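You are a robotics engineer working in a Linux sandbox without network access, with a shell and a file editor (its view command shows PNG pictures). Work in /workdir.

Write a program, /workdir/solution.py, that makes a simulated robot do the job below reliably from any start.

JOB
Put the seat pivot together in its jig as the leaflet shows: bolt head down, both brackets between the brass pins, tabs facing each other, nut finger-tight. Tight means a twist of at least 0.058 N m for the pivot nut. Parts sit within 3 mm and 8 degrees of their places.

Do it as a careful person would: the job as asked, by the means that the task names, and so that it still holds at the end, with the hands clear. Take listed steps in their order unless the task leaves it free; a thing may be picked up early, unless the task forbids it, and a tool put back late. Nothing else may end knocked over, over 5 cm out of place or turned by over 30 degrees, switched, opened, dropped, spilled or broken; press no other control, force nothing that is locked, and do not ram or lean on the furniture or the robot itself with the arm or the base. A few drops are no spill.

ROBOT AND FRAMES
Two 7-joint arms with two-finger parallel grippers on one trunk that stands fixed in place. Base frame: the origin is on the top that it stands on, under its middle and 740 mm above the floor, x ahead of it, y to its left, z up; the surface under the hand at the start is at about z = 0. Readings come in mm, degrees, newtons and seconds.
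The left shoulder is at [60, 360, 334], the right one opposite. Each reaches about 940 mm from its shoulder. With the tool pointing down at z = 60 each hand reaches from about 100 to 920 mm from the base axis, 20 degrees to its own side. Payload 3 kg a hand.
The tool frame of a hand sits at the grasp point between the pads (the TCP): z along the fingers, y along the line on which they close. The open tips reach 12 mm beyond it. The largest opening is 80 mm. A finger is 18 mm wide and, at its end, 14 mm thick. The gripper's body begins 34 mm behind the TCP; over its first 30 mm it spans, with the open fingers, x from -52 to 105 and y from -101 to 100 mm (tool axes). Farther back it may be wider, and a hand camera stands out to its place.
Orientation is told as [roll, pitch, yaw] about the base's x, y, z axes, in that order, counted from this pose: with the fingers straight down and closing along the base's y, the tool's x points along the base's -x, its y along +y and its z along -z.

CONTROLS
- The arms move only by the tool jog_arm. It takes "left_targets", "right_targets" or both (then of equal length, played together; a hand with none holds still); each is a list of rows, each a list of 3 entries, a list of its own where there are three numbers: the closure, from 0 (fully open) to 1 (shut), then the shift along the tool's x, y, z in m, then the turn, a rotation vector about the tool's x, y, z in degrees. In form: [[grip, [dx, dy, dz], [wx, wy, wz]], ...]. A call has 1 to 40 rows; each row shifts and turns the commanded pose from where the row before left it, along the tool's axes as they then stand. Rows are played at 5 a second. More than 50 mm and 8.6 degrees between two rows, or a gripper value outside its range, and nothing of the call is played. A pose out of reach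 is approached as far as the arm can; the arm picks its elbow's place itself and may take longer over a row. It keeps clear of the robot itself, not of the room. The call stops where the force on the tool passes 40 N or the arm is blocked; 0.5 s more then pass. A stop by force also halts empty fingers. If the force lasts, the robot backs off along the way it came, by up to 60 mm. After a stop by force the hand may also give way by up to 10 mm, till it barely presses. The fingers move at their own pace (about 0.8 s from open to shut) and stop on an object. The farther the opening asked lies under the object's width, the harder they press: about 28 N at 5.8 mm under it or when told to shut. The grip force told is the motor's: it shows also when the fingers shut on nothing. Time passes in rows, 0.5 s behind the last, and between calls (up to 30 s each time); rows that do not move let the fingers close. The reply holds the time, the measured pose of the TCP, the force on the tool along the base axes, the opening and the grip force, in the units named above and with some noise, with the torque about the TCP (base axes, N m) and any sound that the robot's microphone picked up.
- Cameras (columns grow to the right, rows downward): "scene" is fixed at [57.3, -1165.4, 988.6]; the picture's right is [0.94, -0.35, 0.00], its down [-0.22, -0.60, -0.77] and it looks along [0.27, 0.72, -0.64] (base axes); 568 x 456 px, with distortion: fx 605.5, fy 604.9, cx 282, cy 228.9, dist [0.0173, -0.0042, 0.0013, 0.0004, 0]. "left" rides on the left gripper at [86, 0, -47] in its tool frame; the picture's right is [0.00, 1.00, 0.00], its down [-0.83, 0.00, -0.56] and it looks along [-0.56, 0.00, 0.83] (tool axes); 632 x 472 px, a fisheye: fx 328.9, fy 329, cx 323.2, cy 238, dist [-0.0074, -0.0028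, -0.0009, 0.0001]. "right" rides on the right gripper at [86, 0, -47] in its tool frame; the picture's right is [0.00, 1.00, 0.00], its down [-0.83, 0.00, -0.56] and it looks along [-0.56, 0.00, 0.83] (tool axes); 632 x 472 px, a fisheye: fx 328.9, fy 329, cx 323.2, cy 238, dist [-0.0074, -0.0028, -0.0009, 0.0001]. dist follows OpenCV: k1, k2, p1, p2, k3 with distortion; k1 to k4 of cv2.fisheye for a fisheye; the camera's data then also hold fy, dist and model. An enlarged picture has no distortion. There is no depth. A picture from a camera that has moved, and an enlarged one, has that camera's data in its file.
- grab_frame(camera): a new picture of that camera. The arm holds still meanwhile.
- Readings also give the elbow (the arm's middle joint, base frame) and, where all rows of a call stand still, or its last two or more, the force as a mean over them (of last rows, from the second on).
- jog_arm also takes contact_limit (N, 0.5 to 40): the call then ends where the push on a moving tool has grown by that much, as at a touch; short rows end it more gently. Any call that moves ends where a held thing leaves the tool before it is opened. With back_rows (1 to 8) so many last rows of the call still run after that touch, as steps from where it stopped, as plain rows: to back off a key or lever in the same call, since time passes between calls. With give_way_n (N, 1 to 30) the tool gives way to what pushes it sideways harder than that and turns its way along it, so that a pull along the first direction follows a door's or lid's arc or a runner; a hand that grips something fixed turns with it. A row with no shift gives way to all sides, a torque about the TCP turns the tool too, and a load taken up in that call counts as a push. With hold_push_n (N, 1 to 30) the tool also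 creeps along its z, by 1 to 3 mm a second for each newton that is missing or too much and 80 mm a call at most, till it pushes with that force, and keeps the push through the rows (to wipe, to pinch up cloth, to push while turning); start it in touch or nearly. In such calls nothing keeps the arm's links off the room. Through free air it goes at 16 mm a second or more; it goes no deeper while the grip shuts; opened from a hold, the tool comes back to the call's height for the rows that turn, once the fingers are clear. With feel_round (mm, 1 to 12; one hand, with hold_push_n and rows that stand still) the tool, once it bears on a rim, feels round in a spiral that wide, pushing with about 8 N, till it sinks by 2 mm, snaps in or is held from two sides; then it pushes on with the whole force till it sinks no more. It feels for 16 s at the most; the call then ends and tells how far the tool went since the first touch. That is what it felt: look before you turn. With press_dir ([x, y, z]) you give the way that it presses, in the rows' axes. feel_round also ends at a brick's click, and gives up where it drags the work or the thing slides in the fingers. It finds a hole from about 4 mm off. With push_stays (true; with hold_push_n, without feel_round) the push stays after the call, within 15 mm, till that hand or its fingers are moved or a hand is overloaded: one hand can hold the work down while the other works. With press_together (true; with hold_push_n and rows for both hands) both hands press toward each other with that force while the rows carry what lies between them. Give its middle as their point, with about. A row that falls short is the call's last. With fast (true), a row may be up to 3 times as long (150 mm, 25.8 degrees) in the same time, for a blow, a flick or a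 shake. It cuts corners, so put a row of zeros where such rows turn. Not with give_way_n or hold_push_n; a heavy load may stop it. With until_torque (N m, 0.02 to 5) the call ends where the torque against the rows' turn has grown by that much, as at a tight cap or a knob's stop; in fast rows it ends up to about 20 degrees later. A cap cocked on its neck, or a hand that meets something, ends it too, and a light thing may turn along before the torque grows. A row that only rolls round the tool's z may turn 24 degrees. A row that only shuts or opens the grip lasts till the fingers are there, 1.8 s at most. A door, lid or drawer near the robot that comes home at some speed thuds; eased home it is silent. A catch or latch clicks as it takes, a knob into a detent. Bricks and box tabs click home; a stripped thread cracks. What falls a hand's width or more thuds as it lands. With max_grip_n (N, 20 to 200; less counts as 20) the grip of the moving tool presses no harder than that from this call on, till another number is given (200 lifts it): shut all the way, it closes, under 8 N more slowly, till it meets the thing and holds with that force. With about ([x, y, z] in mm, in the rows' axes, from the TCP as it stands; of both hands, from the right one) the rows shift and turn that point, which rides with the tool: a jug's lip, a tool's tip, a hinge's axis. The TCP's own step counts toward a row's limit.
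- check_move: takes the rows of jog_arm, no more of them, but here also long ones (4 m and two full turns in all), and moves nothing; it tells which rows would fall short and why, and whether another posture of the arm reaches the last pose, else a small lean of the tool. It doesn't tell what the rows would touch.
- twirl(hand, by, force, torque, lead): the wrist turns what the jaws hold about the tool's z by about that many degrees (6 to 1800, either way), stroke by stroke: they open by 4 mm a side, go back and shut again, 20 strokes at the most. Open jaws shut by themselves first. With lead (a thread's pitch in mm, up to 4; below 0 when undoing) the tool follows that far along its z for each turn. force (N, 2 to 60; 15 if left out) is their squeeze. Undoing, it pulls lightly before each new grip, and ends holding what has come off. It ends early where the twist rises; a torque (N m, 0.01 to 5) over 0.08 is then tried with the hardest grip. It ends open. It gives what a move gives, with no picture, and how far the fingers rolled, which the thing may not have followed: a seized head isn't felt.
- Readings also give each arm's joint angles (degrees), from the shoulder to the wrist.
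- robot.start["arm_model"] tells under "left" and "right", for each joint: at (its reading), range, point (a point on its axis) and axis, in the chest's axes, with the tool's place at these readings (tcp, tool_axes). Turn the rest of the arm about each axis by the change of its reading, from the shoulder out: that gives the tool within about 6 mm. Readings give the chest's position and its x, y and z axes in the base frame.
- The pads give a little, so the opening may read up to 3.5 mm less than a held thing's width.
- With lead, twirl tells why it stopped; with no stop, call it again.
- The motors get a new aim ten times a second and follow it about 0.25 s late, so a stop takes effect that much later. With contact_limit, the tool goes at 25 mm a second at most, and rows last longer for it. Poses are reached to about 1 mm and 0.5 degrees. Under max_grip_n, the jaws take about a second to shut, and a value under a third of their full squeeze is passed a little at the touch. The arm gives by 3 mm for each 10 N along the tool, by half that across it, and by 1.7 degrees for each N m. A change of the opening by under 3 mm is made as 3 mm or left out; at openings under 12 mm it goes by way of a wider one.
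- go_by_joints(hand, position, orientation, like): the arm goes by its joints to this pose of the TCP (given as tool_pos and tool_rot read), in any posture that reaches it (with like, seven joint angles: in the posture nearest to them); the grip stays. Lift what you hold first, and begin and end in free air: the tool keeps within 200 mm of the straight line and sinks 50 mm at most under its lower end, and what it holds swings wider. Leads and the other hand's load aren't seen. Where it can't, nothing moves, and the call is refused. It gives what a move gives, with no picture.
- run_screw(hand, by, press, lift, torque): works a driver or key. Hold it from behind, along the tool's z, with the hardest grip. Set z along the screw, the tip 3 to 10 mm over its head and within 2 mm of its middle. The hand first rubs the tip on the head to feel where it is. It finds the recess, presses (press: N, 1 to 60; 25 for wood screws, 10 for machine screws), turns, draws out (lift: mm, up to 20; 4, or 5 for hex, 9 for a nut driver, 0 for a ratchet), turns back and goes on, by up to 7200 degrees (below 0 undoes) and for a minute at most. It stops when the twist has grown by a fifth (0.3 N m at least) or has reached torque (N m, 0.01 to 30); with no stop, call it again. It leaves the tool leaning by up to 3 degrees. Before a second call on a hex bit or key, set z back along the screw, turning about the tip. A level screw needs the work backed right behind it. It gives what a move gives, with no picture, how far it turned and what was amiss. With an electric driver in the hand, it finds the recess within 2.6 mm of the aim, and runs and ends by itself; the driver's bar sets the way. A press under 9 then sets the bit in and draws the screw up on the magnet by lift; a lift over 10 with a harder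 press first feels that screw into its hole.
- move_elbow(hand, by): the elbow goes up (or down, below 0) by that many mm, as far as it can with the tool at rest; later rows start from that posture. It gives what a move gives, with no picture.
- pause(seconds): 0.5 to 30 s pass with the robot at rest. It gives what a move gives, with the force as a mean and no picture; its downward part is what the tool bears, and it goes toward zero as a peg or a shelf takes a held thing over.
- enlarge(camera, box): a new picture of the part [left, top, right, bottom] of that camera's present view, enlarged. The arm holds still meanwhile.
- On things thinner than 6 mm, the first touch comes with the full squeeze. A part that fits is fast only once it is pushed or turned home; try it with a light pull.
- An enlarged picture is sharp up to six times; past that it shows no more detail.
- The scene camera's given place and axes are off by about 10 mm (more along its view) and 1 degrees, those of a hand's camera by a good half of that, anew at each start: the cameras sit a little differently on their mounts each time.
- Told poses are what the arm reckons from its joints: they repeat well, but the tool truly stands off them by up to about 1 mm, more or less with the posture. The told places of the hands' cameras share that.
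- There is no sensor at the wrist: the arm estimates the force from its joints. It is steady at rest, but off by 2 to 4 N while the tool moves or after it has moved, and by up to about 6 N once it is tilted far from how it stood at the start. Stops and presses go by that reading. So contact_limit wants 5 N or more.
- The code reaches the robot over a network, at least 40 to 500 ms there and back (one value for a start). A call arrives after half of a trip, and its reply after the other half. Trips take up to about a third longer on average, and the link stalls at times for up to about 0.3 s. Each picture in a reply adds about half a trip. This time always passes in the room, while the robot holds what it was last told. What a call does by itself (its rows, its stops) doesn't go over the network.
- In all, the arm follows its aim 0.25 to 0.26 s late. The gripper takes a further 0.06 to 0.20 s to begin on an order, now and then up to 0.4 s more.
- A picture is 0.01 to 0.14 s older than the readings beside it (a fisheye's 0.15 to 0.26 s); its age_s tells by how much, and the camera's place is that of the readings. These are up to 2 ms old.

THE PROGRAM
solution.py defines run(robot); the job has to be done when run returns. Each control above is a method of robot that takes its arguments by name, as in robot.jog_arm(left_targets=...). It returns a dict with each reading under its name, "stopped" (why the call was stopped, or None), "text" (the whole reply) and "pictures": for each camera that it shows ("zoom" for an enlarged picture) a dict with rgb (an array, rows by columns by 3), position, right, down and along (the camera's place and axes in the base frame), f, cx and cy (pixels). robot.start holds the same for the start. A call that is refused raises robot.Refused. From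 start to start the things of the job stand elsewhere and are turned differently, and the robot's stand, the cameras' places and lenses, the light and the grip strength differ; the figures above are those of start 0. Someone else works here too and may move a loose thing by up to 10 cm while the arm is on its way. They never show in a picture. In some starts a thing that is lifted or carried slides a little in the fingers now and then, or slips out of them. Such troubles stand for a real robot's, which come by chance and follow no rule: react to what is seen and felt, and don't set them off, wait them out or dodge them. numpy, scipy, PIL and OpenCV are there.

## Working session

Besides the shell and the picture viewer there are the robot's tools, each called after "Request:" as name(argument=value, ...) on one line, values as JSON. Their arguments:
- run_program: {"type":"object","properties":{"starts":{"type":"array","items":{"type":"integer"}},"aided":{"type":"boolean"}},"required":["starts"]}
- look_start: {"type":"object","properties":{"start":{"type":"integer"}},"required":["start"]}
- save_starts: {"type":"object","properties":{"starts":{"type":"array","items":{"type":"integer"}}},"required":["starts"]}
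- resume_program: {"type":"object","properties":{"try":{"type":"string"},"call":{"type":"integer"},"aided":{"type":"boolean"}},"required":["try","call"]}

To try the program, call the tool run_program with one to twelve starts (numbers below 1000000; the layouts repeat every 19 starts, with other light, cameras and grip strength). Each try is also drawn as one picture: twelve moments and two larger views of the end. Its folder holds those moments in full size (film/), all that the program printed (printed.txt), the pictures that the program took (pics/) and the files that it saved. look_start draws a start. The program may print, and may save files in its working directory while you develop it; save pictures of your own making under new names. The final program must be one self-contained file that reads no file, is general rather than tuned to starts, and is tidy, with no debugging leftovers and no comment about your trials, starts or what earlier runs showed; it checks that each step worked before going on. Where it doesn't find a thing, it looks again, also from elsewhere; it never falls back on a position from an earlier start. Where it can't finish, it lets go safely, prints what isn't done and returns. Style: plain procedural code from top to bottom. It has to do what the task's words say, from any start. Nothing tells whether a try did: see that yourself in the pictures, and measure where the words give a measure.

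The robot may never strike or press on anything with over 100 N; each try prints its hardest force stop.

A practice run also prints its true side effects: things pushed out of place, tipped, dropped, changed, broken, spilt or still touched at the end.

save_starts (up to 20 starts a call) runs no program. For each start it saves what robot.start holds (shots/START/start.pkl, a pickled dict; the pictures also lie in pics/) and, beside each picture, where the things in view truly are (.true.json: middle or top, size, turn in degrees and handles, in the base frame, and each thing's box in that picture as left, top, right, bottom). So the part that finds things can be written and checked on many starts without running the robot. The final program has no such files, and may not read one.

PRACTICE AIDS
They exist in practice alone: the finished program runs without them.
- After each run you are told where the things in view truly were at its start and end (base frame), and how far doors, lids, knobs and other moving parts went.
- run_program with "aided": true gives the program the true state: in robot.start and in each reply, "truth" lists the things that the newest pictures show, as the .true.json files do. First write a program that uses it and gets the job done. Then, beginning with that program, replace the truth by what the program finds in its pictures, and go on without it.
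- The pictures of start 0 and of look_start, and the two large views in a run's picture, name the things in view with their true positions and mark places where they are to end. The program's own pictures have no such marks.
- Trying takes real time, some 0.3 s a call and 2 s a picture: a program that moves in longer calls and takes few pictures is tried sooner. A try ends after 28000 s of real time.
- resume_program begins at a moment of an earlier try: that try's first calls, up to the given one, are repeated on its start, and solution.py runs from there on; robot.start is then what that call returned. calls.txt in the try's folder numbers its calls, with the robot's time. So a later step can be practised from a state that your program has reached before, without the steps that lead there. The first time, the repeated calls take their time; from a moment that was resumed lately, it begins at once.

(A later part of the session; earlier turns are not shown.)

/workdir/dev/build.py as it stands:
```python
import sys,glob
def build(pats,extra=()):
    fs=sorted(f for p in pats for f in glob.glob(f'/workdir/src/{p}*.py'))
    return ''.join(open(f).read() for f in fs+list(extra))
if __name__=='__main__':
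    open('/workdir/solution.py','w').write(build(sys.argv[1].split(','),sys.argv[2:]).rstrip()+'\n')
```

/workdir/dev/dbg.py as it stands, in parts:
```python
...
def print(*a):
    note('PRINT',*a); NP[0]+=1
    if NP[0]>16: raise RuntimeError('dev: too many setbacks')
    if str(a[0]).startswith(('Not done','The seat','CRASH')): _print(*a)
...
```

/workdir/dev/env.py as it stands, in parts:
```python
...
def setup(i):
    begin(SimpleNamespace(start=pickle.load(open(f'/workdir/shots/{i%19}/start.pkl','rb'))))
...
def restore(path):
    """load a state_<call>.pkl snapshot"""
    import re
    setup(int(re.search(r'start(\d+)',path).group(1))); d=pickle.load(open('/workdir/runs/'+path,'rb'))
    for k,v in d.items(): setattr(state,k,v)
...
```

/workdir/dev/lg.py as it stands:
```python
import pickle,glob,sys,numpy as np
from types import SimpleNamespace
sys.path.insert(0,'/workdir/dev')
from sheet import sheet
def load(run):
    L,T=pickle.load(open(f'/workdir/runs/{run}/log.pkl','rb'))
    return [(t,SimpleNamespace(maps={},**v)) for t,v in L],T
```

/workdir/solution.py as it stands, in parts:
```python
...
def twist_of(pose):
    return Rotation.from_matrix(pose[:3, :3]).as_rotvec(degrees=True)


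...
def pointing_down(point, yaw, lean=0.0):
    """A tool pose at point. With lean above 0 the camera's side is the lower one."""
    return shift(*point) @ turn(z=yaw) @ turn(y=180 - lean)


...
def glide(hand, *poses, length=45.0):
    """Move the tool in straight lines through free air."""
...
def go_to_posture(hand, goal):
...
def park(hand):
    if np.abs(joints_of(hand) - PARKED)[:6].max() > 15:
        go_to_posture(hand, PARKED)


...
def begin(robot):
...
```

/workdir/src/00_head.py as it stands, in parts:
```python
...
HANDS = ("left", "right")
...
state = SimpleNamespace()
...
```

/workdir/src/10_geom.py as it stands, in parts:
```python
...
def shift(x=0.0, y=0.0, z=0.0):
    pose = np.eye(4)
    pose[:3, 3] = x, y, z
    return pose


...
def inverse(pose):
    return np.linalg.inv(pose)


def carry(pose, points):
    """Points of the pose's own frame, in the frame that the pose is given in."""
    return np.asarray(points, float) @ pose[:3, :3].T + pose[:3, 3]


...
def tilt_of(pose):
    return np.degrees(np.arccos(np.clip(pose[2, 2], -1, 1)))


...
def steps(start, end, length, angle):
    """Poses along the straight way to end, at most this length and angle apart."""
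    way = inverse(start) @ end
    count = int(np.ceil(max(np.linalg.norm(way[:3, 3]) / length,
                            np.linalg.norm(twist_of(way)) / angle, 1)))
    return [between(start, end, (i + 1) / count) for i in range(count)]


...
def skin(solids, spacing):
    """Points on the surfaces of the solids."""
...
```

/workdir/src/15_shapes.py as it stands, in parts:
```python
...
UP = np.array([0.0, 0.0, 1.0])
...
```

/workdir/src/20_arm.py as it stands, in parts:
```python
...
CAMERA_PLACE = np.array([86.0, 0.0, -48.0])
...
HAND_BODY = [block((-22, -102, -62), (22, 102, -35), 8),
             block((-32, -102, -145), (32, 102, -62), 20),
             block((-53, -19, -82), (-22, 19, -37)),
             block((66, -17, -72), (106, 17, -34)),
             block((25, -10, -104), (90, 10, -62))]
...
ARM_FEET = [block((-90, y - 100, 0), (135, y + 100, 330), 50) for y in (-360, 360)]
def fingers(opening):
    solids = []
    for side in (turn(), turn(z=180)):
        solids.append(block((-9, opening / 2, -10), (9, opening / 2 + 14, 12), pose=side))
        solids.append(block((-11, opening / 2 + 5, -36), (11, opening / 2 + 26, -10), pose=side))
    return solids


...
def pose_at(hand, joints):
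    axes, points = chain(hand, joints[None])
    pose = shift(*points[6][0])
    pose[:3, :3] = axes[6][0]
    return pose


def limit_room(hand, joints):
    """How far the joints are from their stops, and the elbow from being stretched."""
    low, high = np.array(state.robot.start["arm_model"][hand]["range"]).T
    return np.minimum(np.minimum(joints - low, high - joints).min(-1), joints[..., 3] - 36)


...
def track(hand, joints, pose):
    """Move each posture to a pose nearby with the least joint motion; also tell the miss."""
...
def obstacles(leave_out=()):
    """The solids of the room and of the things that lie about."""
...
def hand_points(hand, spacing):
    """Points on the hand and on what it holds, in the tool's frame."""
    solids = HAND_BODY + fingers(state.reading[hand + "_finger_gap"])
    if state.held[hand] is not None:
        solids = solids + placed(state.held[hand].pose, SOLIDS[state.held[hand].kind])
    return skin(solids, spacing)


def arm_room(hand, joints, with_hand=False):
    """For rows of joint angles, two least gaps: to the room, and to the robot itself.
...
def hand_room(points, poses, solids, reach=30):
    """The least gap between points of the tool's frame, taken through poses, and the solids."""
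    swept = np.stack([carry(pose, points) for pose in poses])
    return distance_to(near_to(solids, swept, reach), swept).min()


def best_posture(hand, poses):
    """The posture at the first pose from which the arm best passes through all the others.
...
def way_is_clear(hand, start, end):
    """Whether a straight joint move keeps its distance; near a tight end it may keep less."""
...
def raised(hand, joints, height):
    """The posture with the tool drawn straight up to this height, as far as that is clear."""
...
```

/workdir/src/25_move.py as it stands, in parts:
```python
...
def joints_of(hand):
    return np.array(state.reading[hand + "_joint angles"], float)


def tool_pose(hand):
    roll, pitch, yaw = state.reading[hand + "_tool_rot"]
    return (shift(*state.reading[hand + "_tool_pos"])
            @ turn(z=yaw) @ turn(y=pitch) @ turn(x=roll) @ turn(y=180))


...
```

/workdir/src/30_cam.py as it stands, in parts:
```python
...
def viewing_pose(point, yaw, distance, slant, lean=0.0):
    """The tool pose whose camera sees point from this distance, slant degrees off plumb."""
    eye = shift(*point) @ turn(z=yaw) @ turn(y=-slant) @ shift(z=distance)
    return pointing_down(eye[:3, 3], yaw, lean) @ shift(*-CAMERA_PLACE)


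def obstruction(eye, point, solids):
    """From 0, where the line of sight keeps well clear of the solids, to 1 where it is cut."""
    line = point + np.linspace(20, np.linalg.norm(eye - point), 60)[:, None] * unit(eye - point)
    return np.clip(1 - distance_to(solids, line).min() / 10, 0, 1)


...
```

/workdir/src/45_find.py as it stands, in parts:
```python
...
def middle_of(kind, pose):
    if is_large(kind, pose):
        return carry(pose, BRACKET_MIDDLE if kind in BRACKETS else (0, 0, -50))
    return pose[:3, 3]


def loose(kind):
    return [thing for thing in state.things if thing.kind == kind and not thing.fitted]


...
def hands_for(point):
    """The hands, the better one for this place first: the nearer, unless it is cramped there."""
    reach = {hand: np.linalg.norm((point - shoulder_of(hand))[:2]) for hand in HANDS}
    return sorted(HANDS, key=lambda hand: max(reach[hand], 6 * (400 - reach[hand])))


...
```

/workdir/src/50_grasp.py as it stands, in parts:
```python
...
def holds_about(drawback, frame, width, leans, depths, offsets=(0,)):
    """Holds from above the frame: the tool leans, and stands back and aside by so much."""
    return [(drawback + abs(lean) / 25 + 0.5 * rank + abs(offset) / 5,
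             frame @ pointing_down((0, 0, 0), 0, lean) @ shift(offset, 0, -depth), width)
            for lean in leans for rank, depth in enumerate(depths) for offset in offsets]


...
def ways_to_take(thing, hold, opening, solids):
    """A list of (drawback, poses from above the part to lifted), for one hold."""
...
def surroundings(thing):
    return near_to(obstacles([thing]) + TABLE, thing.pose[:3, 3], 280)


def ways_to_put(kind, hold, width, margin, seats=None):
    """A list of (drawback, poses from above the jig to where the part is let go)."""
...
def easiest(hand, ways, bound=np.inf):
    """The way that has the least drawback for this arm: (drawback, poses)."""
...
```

```bash
cd /workdir && cat > dev/t39.py <<'E'
from env import *
restore('036_start39/state_392.pkl')
h='right'; j=joints_of(h); print(j, tool_pose(h)[:3,3], tilt_of(tool_pose(h)))
print('room',arm_room(h,j[None],True), 'limit',limit_room(h,j))
held=state.held[h]; kind=held.kind
poses=easiest(h,ways_to_put(kind,inverse(held.pose),held.width,0,None))[1]
cost,goal=best_posture(h,poses); print(cost,goal,poses[0][:3,3],arm_room(h,goal[None],True))
for height in (150,200,260,330):
    e=[raised(h,x,height) for x in (j,goal)]
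    print(height,[ (x.round(),pose_at(h,x)[:3,3].round()) for x in e], way_is_clear(h,*e))
way=np.linspace(e[0],e[1],25); print(arm_room(h,way,True).T)
result, pose = j[None], pose_at(h, j)
for above in steps(pose, shift(z=300)@pose,20,8):
    result,miss=track(h,result,above); print(above[2,3].round(),miss.round(1),limit_room(h,result).round(),arm_room(h,result,True)[0].round(),result[0].round())
E
cd dev && python3 t39.py; tail -25 ../runs/036_start39/notes.txt | cut -c1-170
```

```text
[ 69.6  76.  -76.8 170.5  83.9  76.7 -94.2] [ 188.3 -539.4   68.5] 163.4912968075922
room [[29.9 59.9]] limit 3.5
1.6751606277233404 [  39.6  -13.6   -6.   169.6   -3.9   23.7 -183. ] [ 328.6 -174.5  136.5] [[ 18.9 116.6]]
150 [(array([ 73.,  77., -85., 172.,  76.,  80., -93.]), array([ 189., -539.,  101.])), (array([  39.,  -18.,   -6.,  169.,   -4.,   29., -183.]), array([ 329., -175.,  157.]))] False
200 [(array([ 73.,  78., -87., 172.,  75.,  80., -93.]), array([ 189., -539.,  106.])), (array([  39.,  -27.,   -5.,  168.,   -4.,   39., -183.]), array([ 329., -175.,  200.]))] False
260 [(array([ 71.,  77., -82., 171.,  79.,  78., -94.]), array([ 189., -539.,   87.])), (array([  39.,  -35.,   -5.,  164.,   -4.,   52., -183.]), array([ 329., -175.,  260.]))] False
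330 [(array([ 73.,  78., -86., 172.,  75.,  80., -93.]), array([ 189., -539.,  106.])), (array([  39.,  -41.,   -4.,  156.,   -3.,   64., -183.]), array([ 329., -175.,  330.]))] False
[[ 59.   37.8  18.7   6.8  -3.9  -9.9 -18.1 -21.8 -21.  -16.7 -13.   -4.    9.9  12.1  15.5   1.2   5.4  24.   35.3  38.3  56.9  86.4 110.9 131.3 159.2]
 [ 50.2  54.1  44.2  27.6   9.8  -9.5 -24.4 -36.4 -41.7 -38.7 -28.8 -13.8   4.7  25.8  48.4  72.1  92.2 113.7 136.1 157.7 164.5 171.3 178.1 185.  190.1]]
88.0 [0.] [3.] [45. 54.] [ 72.  77. -82. 171.  79.  79. -94.]
108.0 [0.] [2.] [61. 50.] [ 73.  78. -87. 172.  75.  81. -93.]
128.0 [0.] [2.] [78. 48.] [ 74.  79. -92. 172.  70.  83. -93.]
148.0 [0.] [2.] [95. 49.] [ 75.  81. -97. 172.  65.  85. -93.]
168.0 [0.] [2.] [113.  53.] [  75.   82. -102.  172.   61.   87.  -93.]
188.0 [0.] [3.] [166.  53.] [  75.   84. -107.  171.   57.   90.  -93.]
208.0 [0.] [4.] [179.  48.] [  75.   85. -111.  170.   52.   92.  -94.]
228.0 [0.] [6.] [179.  42.] [  74.   86. -115.  168.   49.   94.  -94.]
248.0 [0.] [7.] [181.  38.] [  73.   86. -119.  167.   45.   96.  -95.]
268.0 [0.] [9.] [223.  34.] [  71.   87. -122.  165.   42.   98.  -95.]
288.0 [0.] [11.] [233.  32.] [  70.   87. -125.  163.   39.  100.  -96.]
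308.0 [0.] [13.] [232.  33.] [  69.   86. -128.  161.   36.  101.  -97.]
328.0 [0.] [13.] [232.  39.] [  67.   86. -131.  158.   33.  103.  -97.]
348.0 [0.] [14.] [232.  48.] [  66.   85. -134.  156.   31.  104.  -98.]
368.0 [0.] [15.] [234.  60.] [  65.   84. -136.  153.   28.  106.  -98.]
c349 631s [58] jig 0.75 [ 270.45 -129.1     0.23] -89.82
c350 631s [59] tip 0.62 [ 0.3  -0.16  0.2 ]
c355 641s  went to -6 [ 0.1  -0.55 -6.17] [-0.8, -0.6, 1.1]
c356 641s [60] held washer 0.65 [-0.05 -0.14  0.21] [ 0.04 -0.17 -0.17] 23.00
c356 641s  depth 5.96
c358 644s  seated -0.00 [0.1  0.29 0.7 ] [0.2, 0.5, 1.9]
c361 648s [61] jig 0.72 [ 270.47 -129.09    0.09] -89.79
c362 648s [62] on bolt washer 0.65 1.49 [0.29 0.32] 0.35
c362 648s  ===== fit upper bracket cpu 144 real 773
c375 674s [63] upper bracket [0.65, 0.8, 0.52, 0.55] [ 198.48 -610.9    10.33] 16.84
c375 674s  grasp cost 5.88
c384 720s [64] before grasp upper bracket 0.77 [-0.26 -0.45  0.24]
c388 726s  at grasp [-0.05 -0.01 -0.11]
c392 730s [65] held upper bracket 0.67 [-0.23 -0.47  0.63] [-0.37 -0.19 -0.11] 19.90
c392 730s  ===== put right cpu 183 real 876
c392 730s  PRINT Setback with the upper bracket: no clear way for the right arm
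c393 735s  PRINT Setback with the upper bracket: no clear way for the right arm
c394 739s  PRINT Setback with the upper bracket: no clear way for the right arm
c395 743s  PRINT Setback with the upper bracket: no clear way for the right arm
c396 747s  PRINT Setback with the upper bracket: no clear way for the right arm
c397 751s  PRINT Setback with the upper bracket: no clear way for the right arm
c398 755s  PRINT Setback with the upper bracket: no clear way for the right arm
c398 755s  PRINT Not done (gave up on the upper bracket). Still to be fitted: upper bracket, nut.
c398 755s  PRINT While clearing the right hand: no clear way for the right arm
c405 776s  END cpu 204 real 935
```

```bash
cd /workdir && grep -n "=====\|PRINT\|grasp cost\|refused\|small\|STOPPED" runs/036_start53/notes.txt | cut -c1-190 | sed -n 1,40p; echo; grep -n "spacer\|refused\|STOPPED\|PRINT\|grasp cost" runs/035_start15/notes.txt | cut -c1-220 | head -30; grep spacer runs/036_start53/truth.txt | head -4
```

```text
5:c82 135s  ===== clear cpu 59 real 269
6:c82 135s  ===== fit bolt cpu 59 real 272
8:c90 183s  grasp cost 2.33
12:c102 199s  ===== put left cpu 62 real 309
22:c120 220s  ===== fit lower bracket cpu 63 real 331
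24:c133 245s  grasp cost 5.76
28:c145 291s  ===== put right cpu 124 real 457
38:c166 320s  ===== fit washer cpu 127 real 488
39:c169 326s [18] small 1 [(np.float64(1.05), 'washer', 0), (0, 'spacer', 0)] [240.92 163.11  19.56]
40:c169 326s  grasp cost 2.57
44:c180 343s  ===== put right cpu 131 real 506
54:c197 366s  ===== fit spacer cpu 134 real 532
55:c207 389s [27] small 1 [(np.float64(1.17), 'spacer', 0), (np.float64(0.61), 'nut', 180), (np.float64(0.6), 'nut', 180)] [ 233.59 -112.      5.35]
56:c207 389s  grasp cost 1.25
60:c218 404s  ===== put left cpu 136 real 557
70:c237 430s  ===== fit tube cpu 138 real 585
71:c251 460s [36] small 1 [(np.float64(1.23), 'tube', 0), (np.float64(0.23), 'tube', 90), (0, 'spacer', 0)] [250.45 239.08  23.94]
72:c251 460s  grasp cost 2.10
76:c262 478s  ===== put right cpu 143 real 617
88:c286 522s  ===== fit spacer cpu 145 real 671
89:c296 545s [45] small 1 [(np.float64(1.12), 'spacer', 0), (np.float64(0.65), 'nut', 104), (np.float64(0.63), 'nut', 180)] [ 180.02 -322.73    5.45]
90:c296 545s  grasp cost inf
91:c296 545s  grasp cost inf
92:c296 545s  PRINT Setback with the spacer: there is no way to grasp the spacer
93:c296 545s  ===== fit spacer cpu 343 real 921
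94:c299 581s [46] small 1 [(np.float64(1.14), 'nut', 0), (np.float64(1.11), 'nut', 0), (np.float64(0.61), 'nut', 180)] [213.28  26.43  12.98]
95:c302 586s [47] small 1 [(np.float64(0.5), 'spacer', 90), (np.float64(0.47), 'spacer', 90), (np.float64(0.47), 'nut', 104)] [ 299.4  -256.35   24.8 ]
96:c309 605s [48] small 2 [(np.float64(0.31), 'nut', 104), (np.float64(0.19), 'spacer', 90), (np.float64(0.14), 'spacer', 90)] [ 314.24 -248.39   17.64]
97:c316 626s [49] small 1 [(np.float64(0.59), 'nut', 64), (np.float64(0.58), 'nut', 63), (np.float64(0.53), 'nut', 104)] [ 329.24 -270.44   22.08]
98:c319 638s [50] small 2 [(np.float64(0.39), 'nut', 104), (np.float64(0.37), 'nut', 104), (np.float64(0.35), 'spacer', 90)] [ 334.82 -258.56   17.69]
99:c329 669s [51] small 1 [(np.float64(0.49), 'nut', 96), (np.float64(0.4), 'spacer', 90), (np.float64(0.38), 'spacer', 90)] [ 336.74 -265.74   18.46]
100:c334 683s [52] small 2 [(np.float64(0.37), 'spacer', 48), (0, 'spacer', 0), (np.float64(-0.0), 'nut', 104)] [ 340.84 -262.91   19.98]
101:c345 716s [53] small 1 [(np.float64(1.12), 'spacer', 0), (np.float64(0.67), 'nut', 104), (np.float64(0.64), 'nut', 104)] [ 179.82 -322.91    5.3 ]
102:c345 716s  grasp cost inf
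103:c345 716s  grasp cost inf
104:c345 716s  PRINT Setback with the spacer: there is no way to grasp the spacer
105:c345 716s  ===== fit spacer cpu 626 real 1309
106:c348 750s [54] small 1 [(np.float64(0.24), 'nut', 104), (np.float64(0.24), 'nut', 104), (0, 'spacer', 0)] [314.67 120.06   7.8 ]
108:c354 764s [56] small 1 [(0, 'spacer', 0)] [381.92  87.23   8.81]
109:c357 771s [57] small 1 [(0, 'spacer', 0)] [425.82 161.41   8.83]

8:c93 175s  grasp cost 2.28
24:c136 231s  grasp cost 5.97
39:c172 306s [18] small 1 [(np.float64(1.32), 'washer', 0), (np.float64(1.02), 'washer', 0), (0, 'spacer', 0)] [211.16 116.27  19.63]
40:c172 306s  grasp cost 2.59
54:c202 345s  ===== fit spacer cpu 213 real 591
55:c212 365s [27] small 1 [(np.float64(1.15), 'spacer', 0), (np.float64(0.63), 'spacer', 0), (np.float64(0.61), 'nut', 180)] [ 235.17 -112.24    5.64]
56:c212 365s  grasp cost 1.24
57:c216 370s [28] before grasp spacer 0.77 [-0.06 -0.09 -0.06]
59:c223 378s [29] held spacer 0.76 [-0.48 -0.27  0.92] [0.02 0.21 0.02] 16.40
61:c228 385s [30] held spacer 0.72 [-0.23  0.48 -0.49] [ 0.07  0.09 -0.09] 16.40
65:c236 394s [33] held spacer 0.67 [0.06 0.25 0.05] [-0.04  0.05 -0.06] 16.40
69:c242 401s [35] on bolt spacer 0.68 -0.04 [ 0.13 -0.94] 0.20
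72:c256 428s  grasp cost 2.08
88:c291 484s  ===== fit spacer cpu 227 real 730
89:c301 504s [45] small 1 [(np.float64(1.16), 'spacer', 0), (np.float64(0.74), 'nut', 104), (np.float64(0.71), 'nut', 104)] [ 182.17 -322.55    5.16]
90:c301 504s  grasp cost 8.21
91:c303 536s  refused left [  77.   42.   -5.   83.   28.   65. -122.] [ 192. -323.  150.] [75. 16.] it found no way there; nothing moved
92:c304 538s  refused left [  77.   42.   -5.   83.   28.   65. -122.] [ 192. -323.  150.] [75. 16.] it found no way there; nothing moved
93:c305 540s  refused left [  77.   42.   -5.   83.   28.   65. -122.] [ 192. -323.  150.] [75. 16.] it found no way there; nothing moved
95:c306 541s  refused left [  77.   50.   -3.   82.   29.   58. -125.] [ 192. -323.   66.] [42. 12.] it found no way there; nothing moved
96:c306 541s  refused left [  73.   46.    1.   83.   25.   61. -122.] [ 191. -324.  107.] [73. 15.] it found no way there; nothing moved
97:c308 543s  PRINT Setback with the spacer: the left hand did not get there: None
98:c308 543s  ===== fit spacer cpu 334 real 890
99:c311 546s [46] small 1 [(np.float64(1.25), 'spacer', 0), (np.float64(0.74), 'nut', 180), (np.float64(0.74), 'nut', 104)] [ 181.83 -322.03    5.16]
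100:c311 546s  grasp cost 9.96
101:c315 579s [47] before grasp spacer 0.76 [ 0.08 -0.22  0.3 ]
103:c322 588s [48] held spacer 0.67 [ 0.87 -0.46  0.21] [-0.25 -0.22  0.48] 16.20
105:c328 598s [49] held spacer 0.69 [-0.77  0.29 -0.06] [ 0.04 -0.02 -0.16] 16.20
109:c336 606s [52] held spacer 0.67 [0.11 0.1  0.24] [ 0.07 -0.01 -0.1 ] 16.20
113:c342 612s [54] on bolt spacer 0.72 0.52 [ 0.26 -0.56] 0.28
c1 pivot spacer [181, -322, 6] yaw -70 tilt 0
c1 pivot spacer [234, -112, 6] yaw 153 tilt 0
c217 pivot spacer [234, -112, 50] yaw 153 tilt 0
c219 pivot spacer [235, -112, 143] yaw 153 tilt 0
```

```bash
cd /workdir && cat > dev/t53.py <<'E'
from env import *
restore('036_start53/state_286.pkl')
th=[t for t in state.things if t.kind=='spacer' and not t.fitted][0]; print(th.pose[:3,3]); th.pose=shift(180.0,-322.7,5.5)
solids=surroundings(th)
print([(t.kind,t.pose[:3,3].round()) for t in state.things if not t.fitted])
foot=np.array([60,-360,0.])
rows=[]
for lean in (0,8,15,23):
  for depth in (7.9,9.5,11.5,13.5,15):
    for off in (-4.5,-6,-7.5):
      for sgn in (1,-1):
        hold=holds_about(0,np.eye(4),17.8,(lean,),(depth,),(sgn*off,))[0][1]
        takes=ways_to_take(th,hold,17.8+8,solids)
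        takes=sorted(takes,key=lambda w:-np.linalg.norm((w[1][1][:3,3]-foot)[:2]))[:4]
        takes=[w for w in takes if np.linalg.norm((w[1][1][:3,3]-foot)[:2])>133.5]
        if takes:
            out=[]
            for h in HANDS:
                b=min((best_posture(h,w[1])[0],i) for i,w in enumerate(takes)); out.append(round(b[0],1))
            w=takes[0]; t=w[1][1]
            print(lean,depth,sgn*off,'r',np.linalg.norm((t[:3,3]-foot)[:2]).round(1),'z',t[2,3].round(1),'ball',(np.linalg.norm(carry(t,hand_points('left',12))-foot-54*UP,axis=1).min()-91).round(1),out)
E
cd dev && time python3 t53.py; cat e_near.py | head -30
```

```text
[ 181.4 -322.3    5.2]
[('leaflet', array([521., -85.,   0.])), ('jig', array([ 321., -179.,   -0.])), ('board', array([223.,  86.,   0.])), ('rest', array([ 380., -469.,    0.])), ('upper bracket', array([ 369., -536.,   14.])), ('spacer', array([ 180., -323.,    6.])), ('washer', array([211., 117.,  18.])), ('nut', array([213.,  26.,  12.]))]
8 11.5 7.5 r 134.7 z 15.8 ball -3.4 [np.float64(inf), np.float64(inf)]
8 13.5 7.5 r 135.0 z 17.8 ball -3.0 [np.float64(inf), np.float64(inf)]
8 15 6 r 133.7 z 19.5 ball -4.1 [np.float64(inf), np.float64(inf)]
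8 15 7.5 r 135.2 z 19.3 ball -2.6 [np.float64(inf), np.float64(inf)]
15 11.5 6 r 134.4 z 15.1 ball 2.4 [np.float64(inf), np.float64(inf)]
15 13.5 6 r 134.9 z 17.0 ball 3.2 [np.float64(inf), np.float64(inf)]
15 13.5 7.5 r 136.4 z 16.6 ball 4.6 [np.float64(inf), np.float64(inf)]
15 15 4.5 r 133.9 z 18.8 ball 2.4 [np.float64(inf), np.float64(inf)]
15 15 6 r 135.3 z 18.4 ball 3.8 [np.float64(inf), np.float64(inf)]
15 15 7.5 r 136.8 z 18.0 ball 5.1 [np.float64(inf), np.float64(inf)]
23 13.5 4.5 r 134.7 z 16.2 ball 7.3 [np.float64(inf), np.float64(inf)]
23 13.5 6 r 136.0 z 15.6 ball 8.5 [np.float64(4.1), np.float64(7.4)]
23 15 4.5 r 135.2 z 17.5 ball 8.1 [np.float64(4.2), np.float64(7.5)]
23 15 6 r 136.6 z 17.0 ball 9.3 [np.float64(4.0), np.float64(7.4)]
23 15 7.5 r 137.9 z 16.4 ball 10.6 [np.float64(3.9), np.float64(7.2)]
import pickle
def note(*a,**k): pass
def run(robot):
    begin(robot); out=[]
    for hand in HANDS:
        raised = shift(z=max(0, 430 - tool_pose(hand)[2, 3])) @ tool_pose(hand)
        glide(hand, raised, shift(x=min(0, 430 - raised[0, 3])) @ raised)
    for hand,home in (('right',[5,-10,0,135,0,55,0.]),('left',[45,5,0,115,0,60,0.])):
        if hand=='left': by_joints('left',np.array([-60,-15,0,125,0,70,-20.]))
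        park(OTHER[hand]); go_to_posture(hand,np.array(home))
        for lean,yaws,h in ((0,(-163,),14),(15,(-163,),14),(24,(-185,-170,-163,-155,-140),16),(-47,(-45,-30,-15,17,50,65,80),15)):
            for yaw in yaws:
                lo,hi=-8,56
                for _ in range(5):
                    m=(lo+hi)/2
                    T=pointing_down((181+m*.954,-322+m*.3,h),yaw,lean)
                    way=inverse(tool_pose(hand))@T
                    r=robot.check_move(**{hand+'_targets':[[0.5,(way[:3,3]/1000).tolist(),twist_of(way).tolist()]]})['text']
                    if 'no clear posture' in r: lo=m
                    else: hi=m; good=r
                out.append((hand,lean,yaw,hi,good if hi<56 else '')); pickle.dump(out,open('out.pkl','wb'))
real	0m22.230s
user	0m20.978s
sys	0m1.439s
```

```bash
cd /workdir && cp solution.py dev/last_dbg.py && cat > dev/e_near2.py <<'E'
import pickle
def note(*a,**k): pass
def run(robot):
    begin(robot); out=[]
    for hand in HANDS:
        raised = shift(z=max(0, 430 - tool_pose(hand)[2, 3])) @ tool_pose(hand)
        glide(hand, raised, shift(x=min(0, 430 - raised[0, 3])) @ raised)
    hand='left'
    park('right')
    T0=pointing_down((250,-300,150),-163,23)
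    c,g=best_posture(hand,[T0]); go_to_posture(hand,g)
    for lean,yaws,hs in ((23,(-163,-133,-193),(16,40,66,100,150)),(0,(-163,-133),(14,40,66,100,150))):
        for yaw in yaws:
            for h in hs:
                lo,hi=-8,56; good=''
                for _ in range(6):
                    m=(lo+hi)/2
                    T=pointing_down((181+m*.954,-322+m*.3,h),yaw,lean)
                    way=inverse(tool_pose(hand))@T
                    r=robot.check_move(**{hand+'_targets':[[0.5,(way[:3,3]/1000).tolist(),twist_of(way).tolist()]]})['text']
                    if 'short' in r or 'no clear posture' in r: lo=m; bad=r
                    else: hi=m; good=r
                T=pointing_down((181+hi*.954,-322+hi*.3,h),yaw,lean)
                j=track(hand,joints_of(hand)[None],T0)[0]
                for p in steps(T0,T,20,8): j=track(hand,j,p)[0]
                out.append((lean,yaw,h,126.8+hi,arm_room(hand,j,True)[0,1],good[:150],bad[:300])); pickle.dump(out,open('out.pkl','wb'))
E
python3 dev/build.py 0,1,2,3,4,5,6 dev/e_near2.py; python3 -c "
import pickle,glob
for f in glob.glob('runs/*/out.pkl'):
    o=pickle.load(open(f,'rb'))
    if len(o[0])==5: print(f); [print(x[:4],x[4][:90]) for x in o[:8]]
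" | tail -9
```

```text
runs/033_start15/out.pkl
('right', 0, -163, 30.0) right hand would fall short: row 1 (row 1: the arm would meet the robot's body; short by 1
('right', 15, -163, 16.0) right hand would fall short: row 1 (row 1: the arm would meet the robot's body; short by 8
('right', 24, -185, 10.0) right hand would fall short: row 1 (row 1: joint 4, 7 at its end (1 is at the shoulder); s
('right', 24, -170, 8.0) right hand would fall short: row 1 (row 1: the arm would meet the robot's body; short by 5
('right', 24, -163, 6.0) right hand would fall short: row 1 (row 1: joint 4, 7 at its end (1 is at the shoulder); s
('right', 24, -155, 8.0) right hand would fall short: row 1 (row 1: joint 4, 7 at its end (1 is at the shoulder); s
('right', 24, -140, 10.0) right hand would fall short: row 1 (row 1: the arm would meet the robot's body; short by 5
('right', -47, -45, 28.0) every row is in reach
```

Request:
run_program(starts=[15], aided=true)

```text
start 15: the program ran to its end; ended at 24 s after 157 calls; force stops 0; side effects: none; picture: runs/037_start15/film.png
truly, at the start (base frame, mm): pivot bolt middle [280.0, 138.0, 58.0], turned -122.0 degrees; lower hinge bracket middle [372.0, -399.0, 36.0], turned -76.0 degrees; leather pivot washer middle [242.0, 163.0, 18.0], turned -122.0 degrees; pivot spacer middle [181.0, -322.0, 6.0], turned -70.0 degrees; pivot tube middle [251.0, 239.0, 24.0], turned 134.0 degrees; pivot spacer middle [234.0, -112.0, 6.0], turned 153.0 degrees; leather pivot washer middle [212.0, 116.0, 18.0], turned -122.0 degrees; upper hinge bracket middle [386.0, -583.0, 5.0], turned -121.0 degrees; pivot nut middle [214.0, 26.0, 13.0], turned -122.0 degrees; leaflet middle [524.0, -85.0, 133.0], turned -89.0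 degrees
truly, at the end (base frame, mm): pivot bolt middle [280.0, 138.0, 58.0], turned -122.0 degrees; leather pivot washer middle [242.0, 163.0, 18.0], turned -122.0 degrees; pivot spacer middle [181.0, -322.0, 6.0], turned -70.0 degrees; pivot tube middle [251.0, 239.0, 24.0], turned 134.0 degrees; pivot spacer middle [234.0, -112.0, 6.0], turned 153.0 degrees; leather pivot washer middle [212.0, 116.0, 18.0], turned -122.0 degrees; upper hinge bracket middle [386.0, -583.0, 5.0], turned -121.0 degrees; pivot nut middle [214.0, 26.0, 13.0], turned -122.0 degrees; bracket rest middle [379.0, -469.0, 21.0], turned -76.0 degrees; leaflet middle [524.0, -85.0, 133.0], turned -89.0 degrees; hardware board middle [223.0, 85.0, 15.0], turned -122.0 degrees
```

```bash
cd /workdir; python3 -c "
import pickle
o=pickle.load(open('runs/037_start15/out.pkl','rb'))
for x in o: print(x[:3],round(x[3]),round(x[4]),'|',x[5][:30],'|',x[6][40:130])
"
```

```text
(23, -163, 16) 133 7 | every row is in reach | : the arm would meet the robot's body; short by 3.0 mm and 0.0 degrees; no clear posture r
(23, -163, 40) 133 9 | every row is in reach | : the arm would meet the robot's body; short by 4.0 mm and 0.0 degrees; no clear posture r
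(23, -163, 66) 132 11 | every row is in reach | : the arm would meet the robot's body; short by 4.0 mm and 0.0 degrees; no clear posture r
(23, -163, 100) 120 1 | every row is in reach | : the arm would meet the robot's body; short by 4.0 mm and 0.0 degrees; no clear posture r
(23, -163, 150) 120 4 | every row is in reach | : the arm would meet the robot's body; short by 4.0 mm and 0.0 degrees; no clear posture r
(23, -133, 16) 137 8 | every row is in reach | : the arm would meet the robot's body; short by 3.0 mm and 1.0 degrees; no clear posture r
(23, -133, 40) 136 12 | every row is in reach | : the arm would meet the robot's body; short by 5.0 mm and 1.0 degrees; no clear posture r
(23, -133, 66) 137 11 | every row is in reach | : the arm would meet the robot's body; short by 3.0 mm and 1.0 degrees; no clear posture r
(23, -133, 100) 131 7 | every row is in reach | : the arm would meet the robot's body; short by 4.0 mm and 1.0 degrees; no clear posture r
(23, -133, 150) 131 10 | every row is in reach | : the arm would meet the robot's body; short by 3.0 mm and 1.0 degrees; no clear posture r
(23, -193, 16) 137 8 | every row is in reach | : the arm would meet the robot's body; short by 3.0 mm and 1.0 degrees; no clear posture r
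(23, -193, 40) 136 12 | every row is in reach | : the arm would meet the robot's body; short by 5.0 mm and 1.0 degrees; no clear posture r
(23, -193, 66) 137 12 | every row is in reach | : the arm would meet the robot's body; short by 3.0 mm and 1.0 degrees; no clear posture r
(23, -193, 100) 128 4 | every row is in reach | : the arm would meet the robot's body; short by 4.0 mm and 1.0 degrees; no clear posture r
(23, -193, 150) 128 7 | every row is in reach | : the arm would meet the robot's body; short by 3.0 mm and 1.0 degrees; no clear posture r
(0, -163, 14) 155 11 | every row is in reach | : the arm would meet the robot's body; short by 3.0 mm and 0.0 degrees; no clear posture r
(0, -163, 40) 154 12 | every row is in reach | : the arm would meet the robot's body; short by 5.0 mm and 1.0 degrees; no clear posture r
(0, -163, 66) 154 5 | every row is in reach | : the arm would meet the robot's body; short by 4.0 mm and 1.0 degrees; no clear posture r
(0, -163, 100) 155 1 | every row is in reach | : the arm would meet the other arm; short by 3.0 mm and 1.0 degrees; no clear posture reac
(0, -163, 150) 136 -12 | every row is in reach | : the arm would meet the other arm; short by 8.0 mm and 3.0 degrees; no clear posture reac
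(0, -133, 14) 155 9 | every row is in reach | : the arm would meet the other arm; short by 10.0 mm and 3.0 degrees; no clear posture rea
(0, -133, 40) 155 11 | every row is in reach | : the arm would meet the other arm; short by 6.0 mm and 2.0 degrees; no clear posture reac
(0, -133, 66) 155 6 | every row is in reach | : the arm would meet the robot's body; short by 4.0 mm and 1.0 degrees; no clear posture r
(0, -133, 100) 155 1 | every row is in reach | : the arm would meet the other arm; short by 6.0 mm and 3.0 degrees; no clear posture reac
(0, -133, 150) 136 -12 | every row is in reach | : the arm would meet the other arm; short by 10.0 mm and 6.0 degrees; no clear posture rea
```

```bash
cd /workdir/dev && cat > t.py <<'E'
from env import *
setup(15)
foot=np.array([60,-360,0.])
P=skin(HAND_BODY+fingers(40),6)
for hand,lean,yaw,hi,_ in pickle.load(open('../runs/033_start15/out.pkl','rb')):
    if hand=='left':
        T=pointing_down((181+hi*.954,-322+hi*.3,15),yaw,lean); q=carry(T,P)-foot; r=np.linalg.norm(q[:,:2],axis=1); r[q[:,2]>140]=999
        print(lean,yaw,126.8+hi,r.min().round(),P[r.argmin()].round(),q[r.argmin(),2].round())
E
python3 t.py; sed -n '/^def block/,/^def carry_x/p' ../src/15_shapes.py | head -5; grep -n "^def " ../src/10_geom.py; sed -n '/^def block/,/^def hidden/p' ../src/10_geom.py
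```

```text
0 -163 154.8 102.0 [-53.   3. -82.] 97.0
15 -163 140.8 99.0 [-53.   3. -37.] 64.0
24 -185 134.8 97.0 [-53.  19. -37.] 70.0
24 -170 130.8 96.0 [-53.  19. -37.] 70.0
24 -163 132.8 99.0 [-53.   3. -37.] 70.0
24 -155 132.8 98.0 [-53. -19. -37.] 70.0
24 -140 134.8 97.0 [-53. -19. -37.] 70.0
-47 -45 182.8 115.0 [  20. -100.  -35.] 53.0
-47 -30 182.8 140.0 [ 22. -96. -35.] 55.0
-47 -15 134.8 86.0 [106. -17. -34.] 116.0
-47 17 132.8 85.0 [106.   0. -34.] 116.0
-47 50 132.8 84.0 [106.  17. -34.] 116.0
-47 65 134.8 93.0 [106.  17. -34.] 116.0
-47 80 160.8 96.0 [ 20. 100. -35.] 53.0
3:def unit(v):
7:def wrap(angle, period=360.0):
11:def shift(x=0.0, y=0.0, z=0.0):
17:def turn(x=0.0, y=0.0, z=0.0):
24:def inverse(pose):
28:def carry(pose, points):
33:def twist_of(pose):
37:def yaw_of(pose):
41:def tilt_of(pose):
45:def between(start, end, part):
52:def steps(start, end, length, angle):
60:def pointing_down(point, yaw, lean=0.0):
65:def block(low, high, radius=0.0, pose=np.eye(4)):
71:def post(x, y, radius, bottom, top):
75:def placed(pose, solids):
79:def distance_to(solids, points):
92:def near_to(solids, points, reach):
100:def skin(solids, spacing):
def block(low, high, radius=0.0, pose=np.eye(4)):
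    """A solid: a box in the frame of pose, with its upright edges rounded."""
    low, high = np.array(low, float), np.array(high, float)
    return pose @ shift(*(low + high) / 2), (high - low) / 2, radius


def post(x, y, radius, bottom, top):
    return block((x - radius, y - radius, bottom), (x + radius, y + radius, top), radius)


def placed(pose, solids):
    return [(pose @ frame, half, radius) for frame, half, radius in solids]


def distance_to(solids, points):
    """Distance from each point to the nearest solid, below 0 inside of one."""
    best = np.full(points.shape[:-1], 1e3)
    for frame, half, radius in solids:
        out = np.abs((points - frame[:3, 3]) @ frame[:3, :3]) - half
        x, y, z = out[..., 0] + radius, out[..., 1] + radius, out[..., 2]
        flat = np.hypot(np.maximum(x, 0), np.maximum(y, 0))
        flat += np.minimum(np.maximum(x, y), 0) - radius
        gap = np.hypot(np.maximum(flat, 0), np.maximum(z, 0))
        best = np.minimum(best, gap + np.minimum(np.maximum(flat, z), 0))
    return best


def near_to(solids, points, reach):
    """The solids that may come within reach of the box round these points."""
    low, high = points.reshape(-1, 3).min(0) - reach, points.reshape(-1, 3).max(0) + reach
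    return [solid for solid in solids
            if (np.abs(solid[0][:3, 3] - (low + high) / 2)
                < np.abs(solid[0][:3, :3]) @ solid[1] + (high - low) / 2).all()]


def skin(solids, spacing):
    """Points on the surfaces of the solids."""
    points = [np.zeros((0, 3))]
    for frame, half, radius in solids:
        axes = [np.linspace(-h, h, int(np.ceil(2 * h / spacing)) + 1) for h in half]
        grid = np.stack(np.meshgrid(*axes), -1).reshape(-1, 3)
        grid = grid[(np.abs(grid) > half - 1e-6).any(1)]
        core = np.clip(grid[:, :2], radius - half[:2], half[:2] - radius)
        out = grid[:, :2] - core
        length = np.linalg.norm(out, axis=1, keepdims=True)
        grid[:, :2] = core + out * np.minimum(1, radius / np.maximum(length, 1e-9))
        points.append(carry(frame, grid))
    return np.vstack(points)
```

```bash
cd /workdir && ls runs/036_start53 | head -30 | tr '\n' ' '; grep "upper" runs/036_start53/truth.txt; grep -n "^c8[0-4][0-9] " runs/036_start53/notes.txt | cut -c1-200 | head; sed -n '826,832p' runs/036_start53/calls.txt | cut -c1-260; echo; grep -n "PRINT\|refused\|=====" runs/036_start47/notes.txt | cut -c1-150 | tail -12
```

```text
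calls.txt film film.png n notes.txt pics printed.txt solution.py state_102.pkl state_120.pkl state_145.pkl state_166.pkl state_180.pkl state_197.pkl state_218.pkl state_237.pkl state_262.pkl state_286.pkl state_296.pkl state_345.pkl state_412.pkl state_415.pkl state_527.pkl state_607.pkl state_82.pkl truth.txt c1 upper hinge bracket [386, -583, 5] yaw -121 tilt 18
c830 upper hinge bracket [340, -643, 4] yaw -96 tilt 17
c831 upper hinge bracket [340, -643, 3] yaw -96 tilt 17
197:c801 2086s [109] around
198:c804 2092s [110] small 1 [(np.float64(0.65), 'nut', 72), (np.float64(0.51), 'nut', 104), (np.float64(0.51), 'nut', 104)] [ 268.06 -271.66   19.48]
199:c808 2107s [111] small 2 [(np.float64(0.46), 'nut', 104), (np.float64(0.44), 'nut', 104), (0, 'spacer', 0)] [ 270.05 -265.9    17.67]
200:c818 2140s [112] small 1 [(np.float64(0.67), 'spacer', 75), (np.float64(0.5), 'nut', 104), (np.float64(0.45), 'nut', 104)] [ 328.95 -244.91   24.99]
201:c822 2155s [113] small 2 [(np.float64(0.39), 'spacer', 75), (np.float64(0.38), 'nut', 104), (np.float64(0.37), 'nut', 104)] [ 325.06 -242.85   26.92]
202:c828 2170s [114] small 1 [(np.float64(0.49), 'nut', 104), (np.float64(0.49), 'nut', 104), (np.float64(0.47), 'spacer', 90)] [ 321.98 -587.85    7.89]
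203:c832 2180s [115] small 2 [(0, 'spacer', 0)] [ 321.98 -587.85    7.89]
204:c841 2207s [116] small 1 [(np.float64(0.55), 'nut', 104), (np.float64(0.54), 'nut', 104), (np.float64(0.48), 'nut', 82)] [ 326.32 -255.58   17.94]
205:c847 2223s [117] small 2 [(np.float64(0.66), 'spacer', 90), (np.float64(0.41), 'spacer', 90), (np.float64(0.14), 'nut', 104)] [ 311.16 -244.75   24.89]
206:c847 2223s  PRINT Looking for the spacer again
826 2169.6 s go_by_joints
827 2170.5 s jog_arm
828 2170.7 s enlarge
829 2177.0 s go_by_joints
830 2179.6 s go_by_joints
831 2180.5 s jog_arm
832 2180.7 s enlarge

88:c291 485s  ===== fit spacer cpu 102 real 624
94:c309 516s  ===== put left cpu 103 real 645
104:c328 537s  ===== fit washer cpu 105 real 669
110:c350 575s  ===== put right cpu 107 real 697
120:c369 597s  ===== fit upper bracket cpu 109 real 733
121:c382 620s  PRINT Could not look at a upper bracket: no place to look from
122:c385 624s  PRINT Could not look at a upper bracket: no place to look from
126:c414 676s  PRINT Looking for the upper bracket again
132:c461 809s  ===== put right cpu 251 real 1045
142:c482 832s  ===== fit nut cpu 254 real 1083
151:c514 900s  ===== put left cpu 275 real 1146
161:c531 1034s  PRINT The seat pivot is assembled and its nut is tight.
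```

```bash
cd /workdir/dev && sed -n 121,131p ../runs/036_start47/notes.txt | cut -c1-150; cat > t.py <<'E'
from env import *
restore('036_start47/state_369.pkl')
th=loose('upper bracket')[0]; middle=middle_of(th.kind,th.pose); print(middle,hands_for(middle))
for hand in HANDS:
    points=hand_points(hand,12)
    for slant in (22,32):
      for yaw in range(-180,180,30):
        row=[]
        for extra, least_slant, lean in ((0, 0, 0), (0, 0, -25), (50, 0, 0), (50, 0, -25),(55, 40, 0), (55, 40, 25), (130, 0, -25), (130, 40, 0)):
            pose = viewing_pose(middle, yaw, 220 + extra, max(slant, least_slant), lean)
            if hand_room(points,[pose],obstacles())>25:
                c=best_posture(hand,[pose])[0]; row.append('%4.1f/%.0f'%(c,obstruction(carry(pose,CAMERA_PLACE),middle,obstacles([th])+ARM_FEET)))
            else: row.append('  --  ')
        if slant==32 and any('inf' not in r and '--' not in r for r in row): print(hand,slant,yaw,*row)
E
python3 t.py
```

```text
c382 620s  PRINT Could not look at a upper bracket: no place to look from
c385 624s  PRINT Could not look at a upper bracket: no place to look from
c399 650s [63] upper bracket [0.13, 0.16, 0.12, 0.13] [ 310.56 -118.6    -7.77] 31.91
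c406 663s [64] upper bracket [0.16, 0.16, 0.18, 0.18] [261.88 220.36   3.68] 151.02
c414 676s [65] lower bracket [0.16, 0.18, 0.19, 0.17] [ 330.28 -102.64   -7.84] 150.71
c414 676s  PRINT Looking for the upper bracket again
c448 760s [66] upper bracket [0.55, 0.66, 0.45, 0.44] [ 263.31 -512.14   13.91] 12.02
c448 760s  grasp cost 6.75
c453 799s [67] before grasp upper bracket 0.52 [ 0.59 -1.28 -0.04]
c457 805s  at grasp [-0.56  0.18 -0.18]
c461 809s [68] held upper bracket 0.67 [-0.1   0.55 -0.34] [-0.14 -0.2  -0.04] 20.50
[ 225.7 -482.5   14.3] ['left', 'right']
left 32 -120  inf/0  inf/0  inf/0  inf/0  inf/0  2.6/0  inf/0  1.6/0
right 32 -180  inf/0  6.2/0  inf/0  3.7/0  2.8/0  1.7/0  4.0/0  1.9/0
right 32 -150  inf/0  5.5/0  inf/0  3.9/0  inf/0  2.1/0  inf/0  1.9/0
right 32 -120  8.0/0  5.0/0  inf/0  inf/0  inf/0  4.9/0  inf/0  inf/0
right 32 -90  6.9/0  inf/0  inf/0  inf/0  inf/0  inf/0  inf/0  inf/0
right 32 -60  6.8/0  inf/0  inf/0  inf/0  inf/1  inf/1  inf/1  inf/1
right 32 0  6.3/0  inf/0  inf/0  inf/0  inf/0  inf/0  inf/0  inf/0
right 32 30  inf/0  6.6/0  inf/0  inf/0  inf/0  inf/0  inf/0  inf/0
right 32 60  7.8/0  4.5/0  inf/0  6.4/0  inf/0  2.9/0  inf/0  3.4/0
right 32 90  inf/0  6.3/0  inf/0  3.5/0  4.1/0  1.8/0  4.4/0  2.2/0
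right 32 120  inf/0  4.8/0  inf/0  3.3/0  3.5/0  1.5/0  3.6/0  1.8/0
right 32 150  inf/0  4.2/0  inf/0  3.2/0  3.4/0  1.5/0  3.5/0  1.8/0
```

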